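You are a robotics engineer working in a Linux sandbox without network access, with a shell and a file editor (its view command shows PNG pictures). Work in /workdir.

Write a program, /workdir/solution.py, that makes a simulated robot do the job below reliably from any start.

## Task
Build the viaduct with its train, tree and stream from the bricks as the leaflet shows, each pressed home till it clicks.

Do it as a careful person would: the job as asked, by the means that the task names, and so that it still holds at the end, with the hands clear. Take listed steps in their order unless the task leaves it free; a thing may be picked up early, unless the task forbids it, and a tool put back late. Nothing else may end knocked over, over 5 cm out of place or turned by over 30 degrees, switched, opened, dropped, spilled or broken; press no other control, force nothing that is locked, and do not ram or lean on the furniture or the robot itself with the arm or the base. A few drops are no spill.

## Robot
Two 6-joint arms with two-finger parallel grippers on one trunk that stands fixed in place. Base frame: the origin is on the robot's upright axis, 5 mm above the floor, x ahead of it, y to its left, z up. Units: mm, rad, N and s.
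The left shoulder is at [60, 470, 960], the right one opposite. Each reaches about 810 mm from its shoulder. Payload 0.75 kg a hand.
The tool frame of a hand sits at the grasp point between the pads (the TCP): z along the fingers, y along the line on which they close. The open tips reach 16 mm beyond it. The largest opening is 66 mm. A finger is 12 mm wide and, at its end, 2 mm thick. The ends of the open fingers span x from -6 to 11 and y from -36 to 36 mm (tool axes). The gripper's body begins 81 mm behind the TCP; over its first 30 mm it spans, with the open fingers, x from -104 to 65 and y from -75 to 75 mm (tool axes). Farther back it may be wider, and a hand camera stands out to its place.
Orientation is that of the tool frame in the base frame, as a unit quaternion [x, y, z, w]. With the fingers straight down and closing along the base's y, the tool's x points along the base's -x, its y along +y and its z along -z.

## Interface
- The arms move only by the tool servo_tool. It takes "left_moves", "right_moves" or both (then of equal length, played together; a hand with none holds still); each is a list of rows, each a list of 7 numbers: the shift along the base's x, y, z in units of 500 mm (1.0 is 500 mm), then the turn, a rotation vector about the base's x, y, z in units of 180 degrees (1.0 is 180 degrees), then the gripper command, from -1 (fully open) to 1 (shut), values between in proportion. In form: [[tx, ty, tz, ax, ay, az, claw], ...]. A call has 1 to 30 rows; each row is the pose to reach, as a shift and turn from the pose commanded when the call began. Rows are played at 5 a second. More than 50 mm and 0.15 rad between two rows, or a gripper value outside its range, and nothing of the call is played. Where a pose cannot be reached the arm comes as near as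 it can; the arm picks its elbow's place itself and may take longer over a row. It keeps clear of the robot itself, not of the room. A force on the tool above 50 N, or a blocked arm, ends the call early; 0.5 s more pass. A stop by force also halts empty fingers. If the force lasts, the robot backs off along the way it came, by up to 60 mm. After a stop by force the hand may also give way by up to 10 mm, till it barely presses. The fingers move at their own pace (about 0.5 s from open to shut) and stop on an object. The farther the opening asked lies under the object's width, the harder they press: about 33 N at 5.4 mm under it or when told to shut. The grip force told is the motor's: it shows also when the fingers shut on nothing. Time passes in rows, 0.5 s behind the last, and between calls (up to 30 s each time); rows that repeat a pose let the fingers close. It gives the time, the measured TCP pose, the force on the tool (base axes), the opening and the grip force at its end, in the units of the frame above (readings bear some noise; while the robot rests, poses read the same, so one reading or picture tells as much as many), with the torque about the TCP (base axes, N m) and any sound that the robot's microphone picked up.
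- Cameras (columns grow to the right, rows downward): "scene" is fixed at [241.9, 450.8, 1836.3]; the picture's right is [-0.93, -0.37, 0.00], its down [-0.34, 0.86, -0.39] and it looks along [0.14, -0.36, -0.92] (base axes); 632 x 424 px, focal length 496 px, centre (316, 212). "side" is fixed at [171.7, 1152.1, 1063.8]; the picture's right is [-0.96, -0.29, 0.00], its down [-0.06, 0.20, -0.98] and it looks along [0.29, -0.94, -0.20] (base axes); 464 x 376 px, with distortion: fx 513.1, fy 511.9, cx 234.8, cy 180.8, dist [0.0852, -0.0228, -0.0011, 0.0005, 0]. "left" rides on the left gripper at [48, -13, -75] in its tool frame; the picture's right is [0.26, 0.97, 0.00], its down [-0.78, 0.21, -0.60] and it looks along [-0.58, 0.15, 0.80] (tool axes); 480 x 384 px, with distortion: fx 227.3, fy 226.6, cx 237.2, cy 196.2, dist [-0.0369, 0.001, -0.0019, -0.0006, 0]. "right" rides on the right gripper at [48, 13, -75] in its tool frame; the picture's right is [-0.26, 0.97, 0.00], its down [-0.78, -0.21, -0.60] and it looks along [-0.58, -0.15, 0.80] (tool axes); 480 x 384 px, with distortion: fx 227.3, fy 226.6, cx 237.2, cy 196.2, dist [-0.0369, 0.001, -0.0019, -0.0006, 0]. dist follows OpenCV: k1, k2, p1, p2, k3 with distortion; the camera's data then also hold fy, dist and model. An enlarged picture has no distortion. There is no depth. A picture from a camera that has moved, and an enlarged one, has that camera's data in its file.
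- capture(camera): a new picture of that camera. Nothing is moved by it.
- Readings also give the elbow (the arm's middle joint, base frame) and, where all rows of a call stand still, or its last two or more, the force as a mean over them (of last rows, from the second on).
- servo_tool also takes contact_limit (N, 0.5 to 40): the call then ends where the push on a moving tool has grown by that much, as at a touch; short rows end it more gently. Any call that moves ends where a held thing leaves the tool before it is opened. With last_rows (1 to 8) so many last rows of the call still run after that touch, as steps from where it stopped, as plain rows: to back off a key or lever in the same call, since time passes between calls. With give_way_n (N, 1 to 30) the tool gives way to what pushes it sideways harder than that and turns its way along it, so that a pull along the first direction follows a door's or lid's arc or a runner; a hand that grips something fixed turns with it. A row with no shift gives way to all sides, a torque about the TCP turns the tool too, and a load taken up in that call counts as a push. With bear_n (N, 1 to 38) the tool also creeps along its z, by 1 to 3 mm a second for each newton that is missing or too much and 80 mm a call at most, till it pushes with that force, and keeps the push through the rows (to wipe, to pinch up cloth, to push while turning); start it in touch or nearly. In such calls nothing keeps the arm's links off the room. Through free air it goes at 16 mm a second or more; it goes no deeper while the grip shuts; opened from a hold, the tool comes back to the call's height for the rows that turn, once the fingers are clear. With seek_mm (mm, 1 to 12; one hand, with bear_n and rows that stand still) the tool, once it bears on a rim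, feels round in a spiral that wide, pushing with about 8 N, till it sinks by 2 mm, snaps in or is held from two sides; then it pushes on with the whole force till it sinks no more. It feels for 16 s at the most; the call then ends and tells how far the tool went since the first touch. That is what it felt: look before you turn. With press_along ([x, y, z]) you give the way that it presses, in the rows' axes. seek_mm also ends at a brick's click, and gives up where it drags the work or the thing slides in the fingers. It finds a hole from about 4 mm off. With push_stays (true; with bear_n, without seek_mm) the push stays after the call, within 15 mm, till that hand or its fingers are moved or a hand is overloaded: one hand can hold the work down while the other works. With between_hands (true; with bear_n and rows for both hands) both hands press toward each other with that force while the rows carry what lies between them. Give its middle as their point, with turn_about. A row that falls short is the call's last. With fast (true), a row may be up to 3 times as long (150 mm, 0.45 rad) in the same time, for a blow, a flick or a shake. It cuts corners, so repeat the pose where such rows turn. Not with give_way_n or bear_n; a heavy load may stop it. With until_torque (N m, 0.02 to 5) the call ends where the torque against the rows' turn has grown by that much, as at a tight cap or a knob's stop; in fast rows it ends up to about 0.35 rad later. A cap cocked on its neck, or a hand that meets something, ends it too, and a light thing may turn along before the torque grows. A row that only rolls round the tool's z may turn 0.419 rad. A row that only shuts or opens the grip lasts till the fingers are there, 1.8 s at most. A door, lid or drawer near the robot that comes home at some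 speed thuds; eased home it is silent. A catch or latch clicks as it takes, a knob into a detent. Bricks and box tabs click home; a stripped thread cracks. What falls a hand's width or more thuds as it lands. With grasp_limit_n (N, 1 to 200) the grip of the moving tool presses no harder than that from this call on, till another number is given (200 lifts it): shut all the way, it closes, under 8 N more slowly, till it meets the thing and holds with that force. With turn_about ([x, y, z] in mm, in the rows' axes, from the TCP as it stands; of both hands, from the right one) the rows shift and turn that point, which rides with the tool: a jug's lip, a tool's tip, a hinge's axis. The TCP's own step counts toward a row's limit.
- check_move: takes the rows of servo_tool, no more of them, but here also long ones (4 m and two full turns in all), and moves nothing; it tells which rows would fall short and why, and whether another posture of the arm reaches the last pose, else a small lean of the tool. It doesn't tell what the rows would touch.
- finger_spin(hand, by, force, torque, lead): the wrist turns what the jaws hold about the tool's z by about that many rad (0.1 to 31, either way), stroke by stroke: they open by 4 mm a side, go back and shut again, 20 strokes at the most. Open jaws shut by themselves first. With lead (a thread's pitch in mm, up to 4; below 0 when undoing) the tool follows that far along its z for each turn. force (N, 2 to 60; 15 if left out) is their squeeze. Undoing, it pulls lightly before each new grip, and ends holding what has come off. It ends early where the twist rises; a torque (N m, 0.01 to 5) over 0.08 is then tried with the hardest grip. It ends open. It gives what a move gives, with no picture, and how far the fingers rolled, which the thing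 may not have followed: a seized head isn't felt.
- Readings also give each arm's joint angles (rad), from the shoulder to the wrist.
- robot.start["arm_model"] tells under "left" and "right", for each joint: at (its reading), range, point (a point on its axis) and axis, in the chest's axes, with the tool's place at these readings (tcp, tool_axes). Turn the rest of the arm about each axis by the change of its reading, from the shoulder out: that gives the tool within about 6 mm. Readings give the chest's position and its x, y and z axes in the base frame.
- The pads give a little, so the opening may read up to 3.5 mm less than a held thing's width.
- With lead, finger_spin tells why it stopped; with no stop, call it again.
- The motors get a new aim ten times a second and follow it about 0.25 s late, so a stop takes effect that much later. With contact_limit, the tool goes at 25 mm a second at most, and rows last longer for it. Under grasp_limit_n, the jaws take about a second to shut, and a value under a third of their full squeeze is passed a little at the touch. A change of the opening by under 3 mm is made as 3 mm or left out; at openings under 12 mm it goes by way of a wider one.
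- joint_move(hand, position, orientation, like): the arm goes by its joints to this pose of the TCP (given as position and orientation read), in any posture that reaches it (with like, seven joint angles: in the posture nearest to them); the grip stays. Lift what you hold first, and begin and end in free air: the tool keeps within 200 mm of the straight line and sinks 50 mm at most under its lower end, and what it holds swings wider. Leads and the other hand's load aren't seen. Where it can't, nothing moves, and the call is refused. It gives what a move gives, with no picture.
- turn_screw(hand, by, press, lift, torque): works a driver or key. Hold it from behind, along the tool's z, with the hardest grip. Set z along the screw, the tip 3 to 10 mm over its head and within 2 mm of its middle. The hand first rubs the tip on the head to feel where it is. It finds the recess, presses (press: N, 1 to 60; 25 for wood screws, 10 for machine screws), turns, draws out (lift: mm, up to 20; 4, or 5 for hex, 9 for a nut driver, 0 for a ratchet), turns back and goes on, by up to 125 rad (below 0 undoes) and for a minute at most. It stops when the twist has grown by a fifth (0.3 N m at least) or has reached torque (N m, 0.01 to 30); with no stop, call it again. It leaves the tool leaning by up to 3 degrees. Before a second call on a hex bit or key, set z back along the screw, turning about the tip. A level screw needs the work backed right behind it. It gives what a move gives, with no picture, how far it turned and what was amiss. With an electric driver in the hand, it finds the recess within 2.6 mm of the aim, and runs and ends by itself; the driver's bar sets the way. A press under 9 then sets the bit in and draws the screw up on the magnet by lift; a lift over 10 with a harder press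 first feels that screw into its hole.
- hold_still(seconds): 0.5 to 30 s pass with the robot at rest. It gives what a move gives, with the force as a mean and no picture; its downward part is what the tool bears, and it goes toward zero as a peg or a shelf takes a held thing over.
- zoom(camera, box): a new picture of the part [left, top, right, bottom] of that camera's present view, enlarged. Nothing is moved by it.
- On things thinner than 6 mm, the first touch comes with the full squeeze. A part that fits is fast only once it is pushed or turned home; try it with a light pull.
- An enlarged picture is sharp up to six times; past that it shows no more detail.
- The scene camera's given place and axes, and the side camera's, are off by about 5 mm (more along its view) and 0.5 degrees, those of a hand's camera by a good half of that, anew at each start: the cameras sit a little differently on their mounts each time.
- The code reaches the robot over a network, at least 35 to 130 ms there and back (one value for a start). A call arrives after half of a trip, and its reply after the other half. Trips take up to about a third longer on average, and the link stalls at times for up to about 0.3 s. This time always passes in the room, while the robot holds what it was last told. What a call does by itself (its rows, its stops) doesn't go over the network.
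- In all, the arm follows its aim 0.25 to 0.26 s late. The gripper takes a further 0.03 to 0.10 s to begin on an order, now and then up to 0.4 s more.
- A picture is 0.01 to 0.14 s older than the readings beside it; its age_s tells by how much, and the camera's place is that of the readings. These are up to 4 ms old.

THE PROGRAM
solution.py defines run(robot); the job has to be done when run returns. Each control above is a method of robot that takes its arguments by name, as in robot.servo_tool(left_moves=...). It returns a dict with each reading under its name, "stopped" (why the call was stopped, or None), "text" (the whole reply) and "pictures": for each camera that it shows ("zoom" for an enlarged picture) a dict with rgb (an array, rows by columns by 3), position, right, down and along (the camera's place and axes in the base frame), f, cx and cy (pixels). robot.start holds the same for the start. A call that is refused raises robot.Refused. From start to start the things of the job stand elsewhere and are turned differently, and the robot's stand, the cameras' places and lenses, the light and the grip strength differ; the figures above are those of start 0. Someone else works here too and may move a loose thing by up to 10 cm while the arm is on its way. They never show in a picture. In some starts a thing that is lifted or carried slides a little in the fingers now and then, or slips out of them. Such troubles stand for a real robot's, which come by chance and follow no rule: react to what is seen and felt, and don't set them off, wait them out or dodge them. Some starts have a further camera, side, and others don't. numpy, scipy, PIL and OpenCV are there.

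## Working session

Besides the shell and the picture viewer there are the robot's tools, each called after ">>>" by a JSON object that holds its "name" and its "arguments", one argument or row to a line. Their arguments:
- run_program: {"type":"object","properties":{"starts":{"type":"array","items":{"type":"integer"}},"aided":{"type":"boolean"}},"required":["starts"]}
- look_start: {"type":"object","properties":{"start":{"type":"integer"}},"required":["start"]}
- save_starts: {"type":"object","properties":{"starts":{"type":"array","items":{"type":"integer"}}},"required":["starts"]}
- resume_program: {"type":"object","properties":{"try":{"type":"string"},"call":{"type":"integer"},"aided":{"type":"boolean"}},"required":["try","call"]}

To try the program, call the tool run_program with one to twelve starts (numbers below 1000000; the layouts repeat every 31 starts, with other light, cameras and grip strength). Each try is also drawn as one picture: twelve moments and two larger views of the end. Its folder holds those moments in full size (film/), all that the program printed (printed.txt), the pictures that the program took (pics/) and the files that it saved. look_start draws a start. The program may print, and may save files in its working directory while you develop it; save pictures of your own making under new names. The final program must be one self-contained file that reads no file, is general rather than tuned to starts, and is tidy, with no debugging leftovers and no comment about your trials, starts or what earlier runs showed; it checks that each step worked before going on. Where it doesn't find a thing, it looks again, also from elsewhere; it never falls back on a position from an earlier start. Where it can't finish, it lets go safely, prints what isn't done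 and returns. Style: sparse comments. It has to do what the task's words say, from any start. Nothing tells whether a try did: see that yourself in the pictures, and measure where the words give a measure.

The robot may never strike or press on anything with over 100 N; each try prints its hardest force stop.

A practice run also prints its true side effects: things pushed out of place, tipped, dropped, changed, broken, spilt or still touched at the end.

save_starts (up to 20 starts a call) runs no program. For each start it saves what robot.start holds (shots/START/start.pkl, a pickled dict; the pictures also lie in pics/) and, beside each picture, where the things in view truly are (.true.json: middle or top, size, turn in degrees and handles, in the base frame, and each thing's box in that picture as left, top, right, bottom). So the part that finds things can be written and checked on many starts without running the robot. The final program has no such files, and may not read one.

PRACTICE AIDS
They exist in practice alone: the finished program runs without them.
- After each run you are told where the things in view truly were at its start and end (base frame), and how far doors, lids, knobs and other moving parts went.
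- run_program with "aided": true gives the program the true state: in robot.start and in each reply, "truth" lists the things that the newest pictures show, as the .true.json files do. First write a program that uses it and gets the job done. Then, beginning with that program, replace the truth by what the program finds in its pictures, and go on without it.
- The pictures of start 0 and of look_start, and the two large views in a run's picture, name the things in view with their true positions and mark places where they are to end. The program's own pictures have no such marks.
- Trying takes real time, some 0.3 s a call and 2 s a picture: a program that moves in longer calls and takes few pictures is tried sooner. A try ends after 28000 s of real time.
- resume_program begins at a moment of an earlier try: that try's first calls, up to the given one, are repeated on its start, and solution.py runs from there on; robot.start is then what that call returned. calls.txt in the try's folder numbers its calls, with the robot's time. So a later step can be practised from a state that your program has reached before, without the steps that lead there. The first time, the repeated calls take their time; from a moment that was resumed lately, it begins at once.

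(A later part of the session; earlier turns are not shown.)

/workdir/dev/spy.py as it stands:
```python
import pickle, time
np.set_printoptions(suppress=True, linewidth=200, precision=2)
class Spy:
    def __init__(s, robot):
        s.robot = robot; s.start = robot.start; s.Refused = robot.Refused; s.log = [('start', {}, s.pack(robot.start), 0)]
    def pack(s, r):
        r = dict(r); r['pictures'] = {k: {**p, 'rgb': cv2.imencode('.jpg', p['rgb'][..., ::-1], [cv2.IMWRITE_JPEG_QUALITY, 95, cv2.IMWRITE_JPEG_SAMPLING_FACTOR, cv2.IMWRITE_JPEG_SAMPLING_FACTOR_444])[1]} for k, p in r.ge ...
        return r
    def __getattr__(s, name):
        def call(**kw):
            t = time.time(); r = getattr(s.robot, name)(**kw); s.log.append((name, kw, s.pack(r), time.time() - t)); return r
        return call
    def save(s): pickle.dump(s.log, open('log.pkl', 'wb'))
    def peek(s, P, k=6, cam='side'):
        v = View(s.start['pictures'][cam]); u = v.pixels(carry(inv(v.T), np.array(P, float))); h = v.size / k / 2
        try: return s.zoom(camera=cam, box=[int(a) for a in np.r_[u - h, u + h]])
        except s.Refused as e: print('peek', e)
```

```bash
cd /workdir && ls && cat mk.sh && wc -l src/* && ls dev
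```

```text
__pycache__
dev
mk.sh
pics
runs
shots
solution.py
src
start0
#!/bin/bash
# mk.sh [RUN CALL] : dev build (trace.txt, log.pkl, ck.pkl), optionally resuming; EXTRA=file appends dev code
cd /workdir; cat src/*.py dev/spy.py dev/trace.py > solution.py
if [ -n "$1" ]; then echo "RESUME=('$1',$2)"; else echo "RESUME=None"; fi >> solution.py
[ -n "$EXTRA" ] && cat $EXTRA >> solution.py
python3 -m py_compile solution.py && echo built
  187 src/a_base.py
  194 src/b_vision.py
  263 src/c_arm.py
  241 src/d_survey.py
  166 src/e_sight.py
  197 src/f_plan.py
  322 src/g_build.py
 1570 total
calls.py
crops.py
e3.py
e3lib.py
e4.py
e5.py
e6.py
e7.py
e8.py
e9.py
explib.py
kin0.py
lib.py
logv.py
mk_hold.py
mock.py
replay.py
spy.py
st.py
sub.py
sv.py
t_cal.py
t_fing.py
t_fing2.py
t_hold.py
t_leap.py
t_mat.py
t_off.py
t_peck.py
t_plan.py
t_rings.py
t_seat.py
t_survey.py
tops.py
tr.py
trace.py
truth.py
vis0.py
x_limit.py
x_patch.py
```

```bash
cd /workdir && cat src/a_base.py src/b_vision.py
```

```text
"""Builds the brick viaduct of the leaflet with two arms, guided by the studs that the cameras see.

Lengths are in mm. A piece's frame lies at the middle of its underside, x along its length.
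A hand's tip frame has the tool's axes and lies between the ends of the fingers.
"""
from collections import namedtuple
from contextlib import suppress
from copy import copy

import cv2
import numpy as np
from numpy.linalg import inv
from scipy.optimize import linear_sum_assignment
from scipy.sparse.csgraph import connected_components
from scipy.spatial import cKDTree
from scipy.spatial.transform import Rotation

PITCH, BRICK, PLATE, STUD = 16.0, 19.2, 6.4, 4.0
STUD_RADII = (4.7, 3.1)

Kind = namedtuple("Kind", "columns rows height colour shape")
KINDS = {
    "base plate": Kind(14, 6, PLATE, (60, 150, 60), "box"),
    "beige brick": Kind(2, 2, BRICK, (235, 220, 175), "box"),
    "grey brick": Kind(2, 2, BRICK, (165, 165, 165), "box"),
    "arch": Kind(6, 2, BRICK, (235, 220, 175), "arch"),
    "deck plate": Kind(4, 2, PLATE, (95, 95, 95), "box"),
    "yellow brick": Kind(3, 2, BRICK, (245, 190, 45), "box"),
    "black brick": Kind(4, 2, BRICK, (55, 50, 45), "box"),
    "red brick": Kind(2, 2, BRICK, (215, 40, 35), "box"),
    "red slope": Kind(2, 2, BRICK, (215, 40, 35), "slope"),
    "white plate": Kind(3, 2, PLATE, (240, 240, 240), "box"),
    "blue plate": Kind(3, 2, PLATE, (65, 105, 190), "box"),
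    "brown round brick": Kind(2, 2, BRICK, (130, 80, 50), "round"),
    "lime round brick": Kind(2, 2, BRICK, (195, 225, 90), "round"),
}

# The leaflet's steps. Each piece: its middle in studs from the base plate's front left corner,
# the height of its underside above the plate, and its quarter turns.
DECK = 3 * BRICK + PLATE
LEAFLET = [
    [("beige brick", column, 4, 0, 0) for column in (1, 7, 13)],
    [("grey brick", column, 4, BRICK, 0) for column in (1, 7, 13)],
    [("arch", column, 4, 2 * BRICK, 0) for column in (4, 10)],
    [("deck plate", column, 4, 3 * BRICK, 0) for column in (3, 7, 11)],
    [("yellow brick", 3.5, 4, DECK, 0), ("black brick", 8, 4, DECK, 0)],
    [("red brick", 7, 4, DECK + BRICK, 0), ("red slope", 9, 4, DECK + BRICK, 0)],
    [("white plate", 6.5, 4, DECK + 2 * BRICK, 0)],
    [("blue plate", 4, 1.5, 0, 1), ("brown round brick", 10, 1, 0, 0)],
    [("lime round brick", 10, 1, BRICK, 0)],
]
STEPS = [entry for step in LEAFLET for entry in step]

WORKSPACE = np.array([[200.0, -560.0], [780.0, 740.0]])
TABLE_GUESS = 740.0
TRUNK_FRONT, TRUNK_TOP = 192.0, 852.0
LEAFLET_GAP, LEAFLET_SLOPE, LEAFLET_HEIGHT = 20.0, 3.0, 330.0

OPEN, PICK_OPENING, RELEASE_OPENING = 66.0, 46.0, 40.0
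HOVER = 38.0
WHOLE_VIEW, CLOSE_VIEW, FINGER_VIEW = [0, 0, 480, 384], [80, 0, 400, 256], [100, 60, 380, 284]
RELAY_COST, GOOD_FIT, POOR_FIT = 6.0, 0.75, 0.4
BRINK, SHARED = 7.0, 100.0
TIP_IN_TOOL = (3.0, 0.0, 16.0)
STIFFNESS = 230e3
JOINTS = [0, 1, 3, 4, 5, 6]
DEG = np.pi / 180


class Trouble(Exception):
    """A step did not work out."""


# ---------------------------------------------------------------- geometry

def rot(vector):
    return cv2.Rodrigues(np.asarray(vector, float))[0]


def rotvec(R):
    return Rotation.from_matrix(R).as_rotvec()


def pose(R, p=(0, 0, 0)):
    T = np.eye(4)
    T[:3, :3], T[:3, 3] = R, p
    return T


def shift(x=0.0, y=0.0, z=0.0):
    return pose(np.eye(3), (x, y, z))


def flat(x, y, z, yaw):
    return pose(rot((0, 0, yaw)), (x, y, z))


def twist(six):
    return pose(rot(six[3:]), six[:3])


def untwist(T):
    return np.r_[T[:3, 3], rotvec(T[:3, :3])]


def carry(T, points):
    return points @ T[:3, :3].T + T[:3, 3]


def yaw_of(T):
    return np.arctan2(T[1, 0], T[0, 0])


def norm(vectors):
    return np.linalg.norm(vectors, axis=-1)


def grid(*axes):
    return np.stack(np.meshgrid(*axes, indexing="ij"), -1).reshape(-1, len(axes)).astype(float)


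def along(a, b, spacing=2.0, margin=1.5):
    """Points on the segment a-b, and its direction at each."""
    a, b = np.array(a, float), np.array(b, float)
    length = norm(b - a)
    steps = np.linspace(margin, length - margin, max(2, int(length / spacing)))
    direction = np.tile((b - a) / length, (len(steps), 1))
    return a + steps[:, None] * direction, direction


class Piece:
    def __init__(self, name, T):
        self.name, self.T, self.kind, self.seat = name, T, KINDS[name], np.eye(4)
        columns, rows, self.height = self.kind[:3]
        self.half = np.array([columns, rows]) * PITCH / 2 - 0.2
        self.top = self.height + STUD
        self.studs = grid((np.arange(columns) - (columns - 1) / 2) * PITCH,
                          (np.arange(rows) - (rows - 1) / 2) * PITCH, [self.top])
        self.turns = (0, 1, 2, 3) if columns == rows else (0, 2)
        if self.kind.shape == "slope":
            self.studs, self.turns = self.studs[:2], (0,)

    def edges(self, eye):
        """Points and directions of the body's edges that face an eye (in the piece's frame)."""
        (a, b), h = self.half, self.height
        if self.kind.shape == "round":
            angle = np.arange(0, 360, 6) * DEG
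            angle = angle[np.abs(np.sin(2 * angle)) < 0.7]
            out = np.c_[np.cos(angle), np.sin(angle), 0 * angle]
            ahead, facing = out[:, [1, 0, 2]] * (-1, 1, 0), out @ eye > a + 2
            return np.r_[out * a + (0, 0, h), out[facing] * a], np.r_[ahead, ahead[facing]]
        outline = [(-a, 0), (a, 0), (a, h), (-a, h)]
        if self.kind.shape == "slope":
            outline[2:3] = [(a, h / 4), (0, h)]
        corners = np.array(outline)
        ahead = np.roll(corners, -1, 0) - corners
        facing = ((eye[[0, 2]] - corners) * ahead[:, ::-1] * (1, -1)).sum(1) > 0
        lines = []
        for i, ((x, z), (dx, dz)) in enumerate(zip(corners, ahead)):
            if facing[i] or facing[i - 1]:
                lines.append(along((x, -b, z), (x, b, z)))
            for y in (-b, b):
                side_seen = eye[1] * np.sign(y) > b + 8 and (i or self.kind.shape != "arch")
                if facing[i] or side_seen:
                    lines.append(along((x, y, z), (x + dx, y, z + dz)))
        return tuple(np.vstack(part) for part in zip(*lines))

    def hides(self, eye, points, margin=1.0):
        """Which of the points the piece hides from the eye."""
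        to_own = inv(self.T)
        return blocked(carry(to_own, eye), carry(to_own, points),
                       np.r_[-self.half - margin, 0.5], np.r_[self.half + margin, self.height + 1])

    def distance(self, points):
        local = carry(inv(self.T), points)
        outside = np.abs(local - (0, 0, self.top / 2)) - np.r_[self.half, self.top / 2]
        return norm(np.maximum(outside, 0)) + np.minimum(outside.max(-1), 0)


def blocked(eye, points, low, high):
    """Whether the lines from the eye to the points pass through a box."""
    ray = points - eye + 1e-9
    a, b = (low - eye) / ray, (high - eye) / ray
    enter, leave = np.minimum(a, b).max(-1), np.maximum(a, b).min(-1)
    return (enter < leave) & (enter < 1) & (leave > 0)


# ---------------------------------------------------------------- pictures

class View:
    """One undistorted picture with its camera."""

    def __init__(self, picture):
        self.rgb = picture["rgb"]
        self.K = np.array([[picture["f"], 0, picture["cx"] - 0.5],
                           [0, picture.get("fy", picture["f"]), picture["cy"] - 0.5], [0, 0, 1]])
        if "dist" in picture:
            self.rgb = cv2.undistort(self.rgb, self.K, np.array(picture["dist"], float))
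        axes = np.c_[picture["right"], picture["down"], picture["along"]]
        self.T = pose(Rotation.from_matrix(axes).as_matrix(), picture["position"])
        self.log = np.log(self.rgb.astype(np.float32) + 15)
        self.size = np.array(self.rgb.shape[1::-1])
        self.clear = np.ones(self.rgb.shape[:2], np.float32)

    def pixels(self, points):
        return points[..., :2] / np.maximum(points[..., 2:], 1) * np.diag(self.K)[:2] + self.K[:2, 2]

    def on_plane(self, M, pixels, z):
        """Where pixels lie at height z of a frame whose pose in the camera is M."""
        C = inv(M)
        rays = np.c_[pixels, np.ones(len(pixels))] @ (C[:3, :3] @ inv(self.K)).T
        return C[:3, 3] + rays * (z - C[2, 3]) / np.minimum(rays[:, 2:], -1e-3)

    def box(self, middle, zoom):
        """The part of the picture round a pixel that is enlarged so many times."""
        size = self.size / zoom
        corner = np.clip(middle - size / 2, 0, self.size - size)
        return [int(round(edge)) for edge in np.r_[corner, corner + size]]

    def shows(self, points):
        return (sample(self.clear, self.pixels(points)) > 0.99) & (points[..., 2] > 20)

    def from_above(self, image, M, z, low, high, step):
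        H = self.K @ M[:3] @ np.array([[step, 0, low[0]], [0, step, low[1]], [0, 0, z], [0, 0, 1]])
        size = tuple(int(n) for n in (np.array(high) - low) / step)
        return cv2.warpPerspective(image, H, size, flags=cv2.INTER_LINEAR | cv2.WARP_INVERSE_MAP,
                                   borderMode=cv2.BORDER_REPLICATE)

    def rings(self, M, z, low, high, step=1 / 3, least=0.55):
        """Tops of studs at height z within a rectangle of the frame M: places and strengths."""
        tops = ring_score(self.from_above(self.log, M, z, low, high, step), step)
        # A stud's foot makes a second ring, nearer to the point under the camera.
        eye = inv(M)[:3, 3]
        part = STUD / (eye[2] - z + STUD)
        feet = cv2.warpAffine(tops, np.c_[np.eye(2) * (1 - part), (eye[:2] - low) / step * part], tops.shape[::-1],
                              flags=cv2.INTER_CUBIC | cv2.WARP_INVERSE_MAP)
        score = tops + 0.35 * feet
        highest = cv2.dilate(score, np.ones((int(10 / step) | 1,) * 2, np.uint8))
        j, i = np.array(np.nonzero(((score >= highest) & (score > least))[1:-1, 1:-1])) + 1
        x = i + vertex(score[j, i - 1], score[j, i], score[j, i + 1])
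        y = j + vertex(score[j - 1, i], score[j, i], score[j + 1, i])
        points = np.c_[x * step + low[0], y * step + low[1], np.full(len(x), z)]
        whole = self.shows(carry(M, rims(points))).all(1)
        return points[whole], score[j, i][whole]

    def edge_near(self, pixels, normals, reach):
        """For each pixel, how far along its normal the best edge lies, and how strong it is."""
        offsets = np.arange(-reach - 1, reach + 1.1, 0.5)
        line = pixels[:, None] + offsets[:, None] * normals[:, None]
        sideways = normals[:, None, ::-1] * (1, -1)
        profile = sum(sample(self.log, line + k * sideways) for k in (-2, -1, 0, 1, 2)) / 5
        strength = norm(profile[:, 3:] - profile[:, :-3])
        offsets = (offsets[3:] + offsets[:-3]) / 2
        inner = strength[:, 1:-1]
        peak = (inner >= strength[:, :-2]) & (inner >= strength[:, 2:])
        best = (peak * inner * np.exp(-(offsets[1:-1] / reach) ** 2)).argmax(1)
        rows = np.arange(len(best))
        fine = vertex(*(strength[rows, best + k] for k in range(3)))
        return offsets[best + 1] + 0.5 * np.clip(fine, -1, 1), (peak * inner)[rows, best]


def sample(image, pixels):
    at = np.asarray(pixels, np.float32).reshape(-1, 2)
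    parts = [cv2.remap(image, at[None, k:k + 30000], None, cv2.INTER_LINEAR)[0]
             for k in range(0, len(at), 30000)]
    values = np.concatenate(parts) if parts else np.zeros(0)
    return values.reshape(np.shape(pixels)[:-1] + image.shape[2:])


def vertex(before, at, after):
    return (after - before) / (2 * (2 * at - before - after) + 1e-9)


def rims(studs):
    return studs[:, None] + STUD_RADII[0] * np.array([[1, 0, 0], [-1, 0, 0], [0, 1, 0], [0, -1, 0]])


def ring_score(image, step):
    """How well the edges round each pixel run along the two circles of a stud's top."""
    image = cv2.GaussianBlur(image, (0, 0), 0.7)
    gx = cv2.Sobel(image, cv2.CV_32F, 1, 0, scale=1 / (8 * step))
    gy = cv2.Sobel(image, cv2.CV_32F, 0, 1, scale=1 / (8 * step))
    xx, yy, xy = (cv2.transform(a * b, np.ones((1, 3))) for a, b in ((gx, gx), (gy, gy), (gx, gy)))
    size = np.sqrt(xx + yy + 1e-6)
    scale = size * (size / 2 + cv2.GaussianBlur(size, (0, 0), 2 / step) / 2 + 0.02)
    y, x = np.mgrid[-int(6 / step):int(6 / step) + 1, -int(6 / step):int(6 / step) + 1] * step
    weight = sum(np.exp(-0.5 * ((np.hypot(x, y) - r) / 0.3) ** 2) / r for r in STUD_RADII)
    kernel = weight / weight.sum() * np.exp(2j * np.arctan2(y, x))
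    return (cv2.filter2D((xx - yy) / scale, -1, kernel.real.copy())
            + cv2.filter2D(2 * xy / scale, -1, kernel.imag.copy()))


def normals_of(view, M, points, directions):
    pixels = view.pixels(carry(M, points))
    ahead = view.pixels(carry(M, points + 0.1 * directions)) - pixels
    return pixels, ahead[:, ::-1] * (-1, 1) / (norm(ahead)[:, None] + 1e-12)


def stud_marks(studs, pixels, sigma=0.08):
    """Marks are rows of: point of the model, pixel, normal, spread in mm."""
    each = np.ones(len(studs))
    return np.vstack([np.c_[studs, pixels, np.outer(each, normal), each * sigma] for normal in np.eye(2)])


def edge_marks(view, M, points, directions, reach):
    if not len(points):
        return np.zeros((0, 8))
    pixels, normals = normals_of(view, M, points, directions)
    per_mm = view.K[0, 0] / np.median(carry(M, points)[:, 2])
    offsets, strength = view.edge_near(pixels, normals, max(2.0, round(reach * per_mm)))
    marks = np.c_[points, pixels + offsets[:, None] * normals, normals, np.full(len(points), 0.2)]
    return marks[strength > 0.03]


def misfit(view, M, marks):
    """By how many mm each mark misses."""
    seen = carry(M, marks[:, :3])
    return ((view.pixels(seen) - marks[:, 3:5]) * marks[:, 5:7]).sum(1) * seen[:, 2] / view.K[0, 0]


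def fit_pose(view, M, marks, prior, start=None, widths=(20, 8, 4, 2.5, 2.5, 2.5)):
    """The twist that brings a model at M onto its marks, given its prior covariance; and its covariance."""
    six = np.zeros(6) if start is None else start.copy()
    known = inv(prior)
    for width in widths:
        miss = misfit(view, M @ twist(six), marks)
        J = np.array([misfit(view, M @ twist(six + d), marks) - miss for d in np.eye(6) * 1e-4]).T * 1e4
        weight = 1 / (marks[:, 7] ** 2 + (miss / width) ** 2)
        covariance = inv(known + J.T * weight @ J)
        six -= covariance @ (known @ six + J.T @ (weight * miss))
    return six, covariance


def spread(*sigmas):
    return np.diag(np.square(sigmas))


def finger_outline(opening):
    """Points and directions of the fingers' outline in the tip frame, the fingers to their left."""
    lines = []
    for side in (-1, 1):
        y = opening / 2
        corners = np.array([[9.65, y + 13.38, -25], [4.95, y + 1.43, 0], [4.95, y - 0.15, 0],
                            [-4.95, y - 0.15, 0], [-11.97, y + 1.79, -20]]) * (1, side, 1)
        for a, b in ((0, 1), (2, 3), (3, 4)):
            points, directions = along(corners[a], corners[b], norm(corners[a] - corners[b]) / 12)
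            lines.append((points, directions * side))
    return tuple(np.vstack(part) for part in zip(*lines))


def locate_fingers(view, mount, opening, share):
    """The camera's true pose in the tip frame, from the outline of the fingers, of which this share must fit."""
    points, directions = finger_outline(opening)
    M, best = inv(mount), np.zeros(3)
    grey = view.rgb.max(2).astype(np.float32) ** 0.5
    for step, count in ((2.0, 9), (0.6, 4)):
        normals = normals_of(view, M @ shift(*best), points, directions)[1] * 2 * step
        blurred = cv2.GaussianBlur(grey, (0, 0), 1.5 * step)
        shifts = best + grid(*[np.arange(-count, count + 1) * step] * 3)
        pixels = view.pixels(carry(M, points + shifts[:, None]))
        contrast = sample(blurred, pixels + normals) - sample(blurred, pixels - normals)
        best = shifts[np.minimum(contrast, 4).mean(1).argmax()]
    six = np.r_[best, 0, 0, 0]
    for reach in (1.2, 0.6):
        marks = edge_marks(view, M @ twist(six), points, directions, reach)
        six = fit_pose(view, M, marks, spread(6, 6, 6, 0.002, 0.002, 0.002), six, (4, 2, 1, 0.5))[0]
    M = M @ twist(six)
    if np.sum(np.abs(misfit(view, M, marks)) < 0.25) < share * len(points):
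        raise Trouble("the fingers do not stand out")
    return inv(M)


def mask_fingers(view, mount, opening):
    for side in (-1, 1):
        corners = [(sign * (5.5 + widening * back), side * (opening / 2 + out + leaning * back), -back)
                   for back in (-0.5, 62) for sign in (-1, 1)
                   for out, leaning, widening in ((-0.5, 0.09, 0.36 if sign < 0 else 0.2), (2, 0.55, 0.2))]
        pixels = view.pixels(carry(inv(mount), np.array(corners)))
        cv2.fillConvexPoly(view.clear, cv2.convexHull(pixels.round().astype(np.int32)), 0)
```

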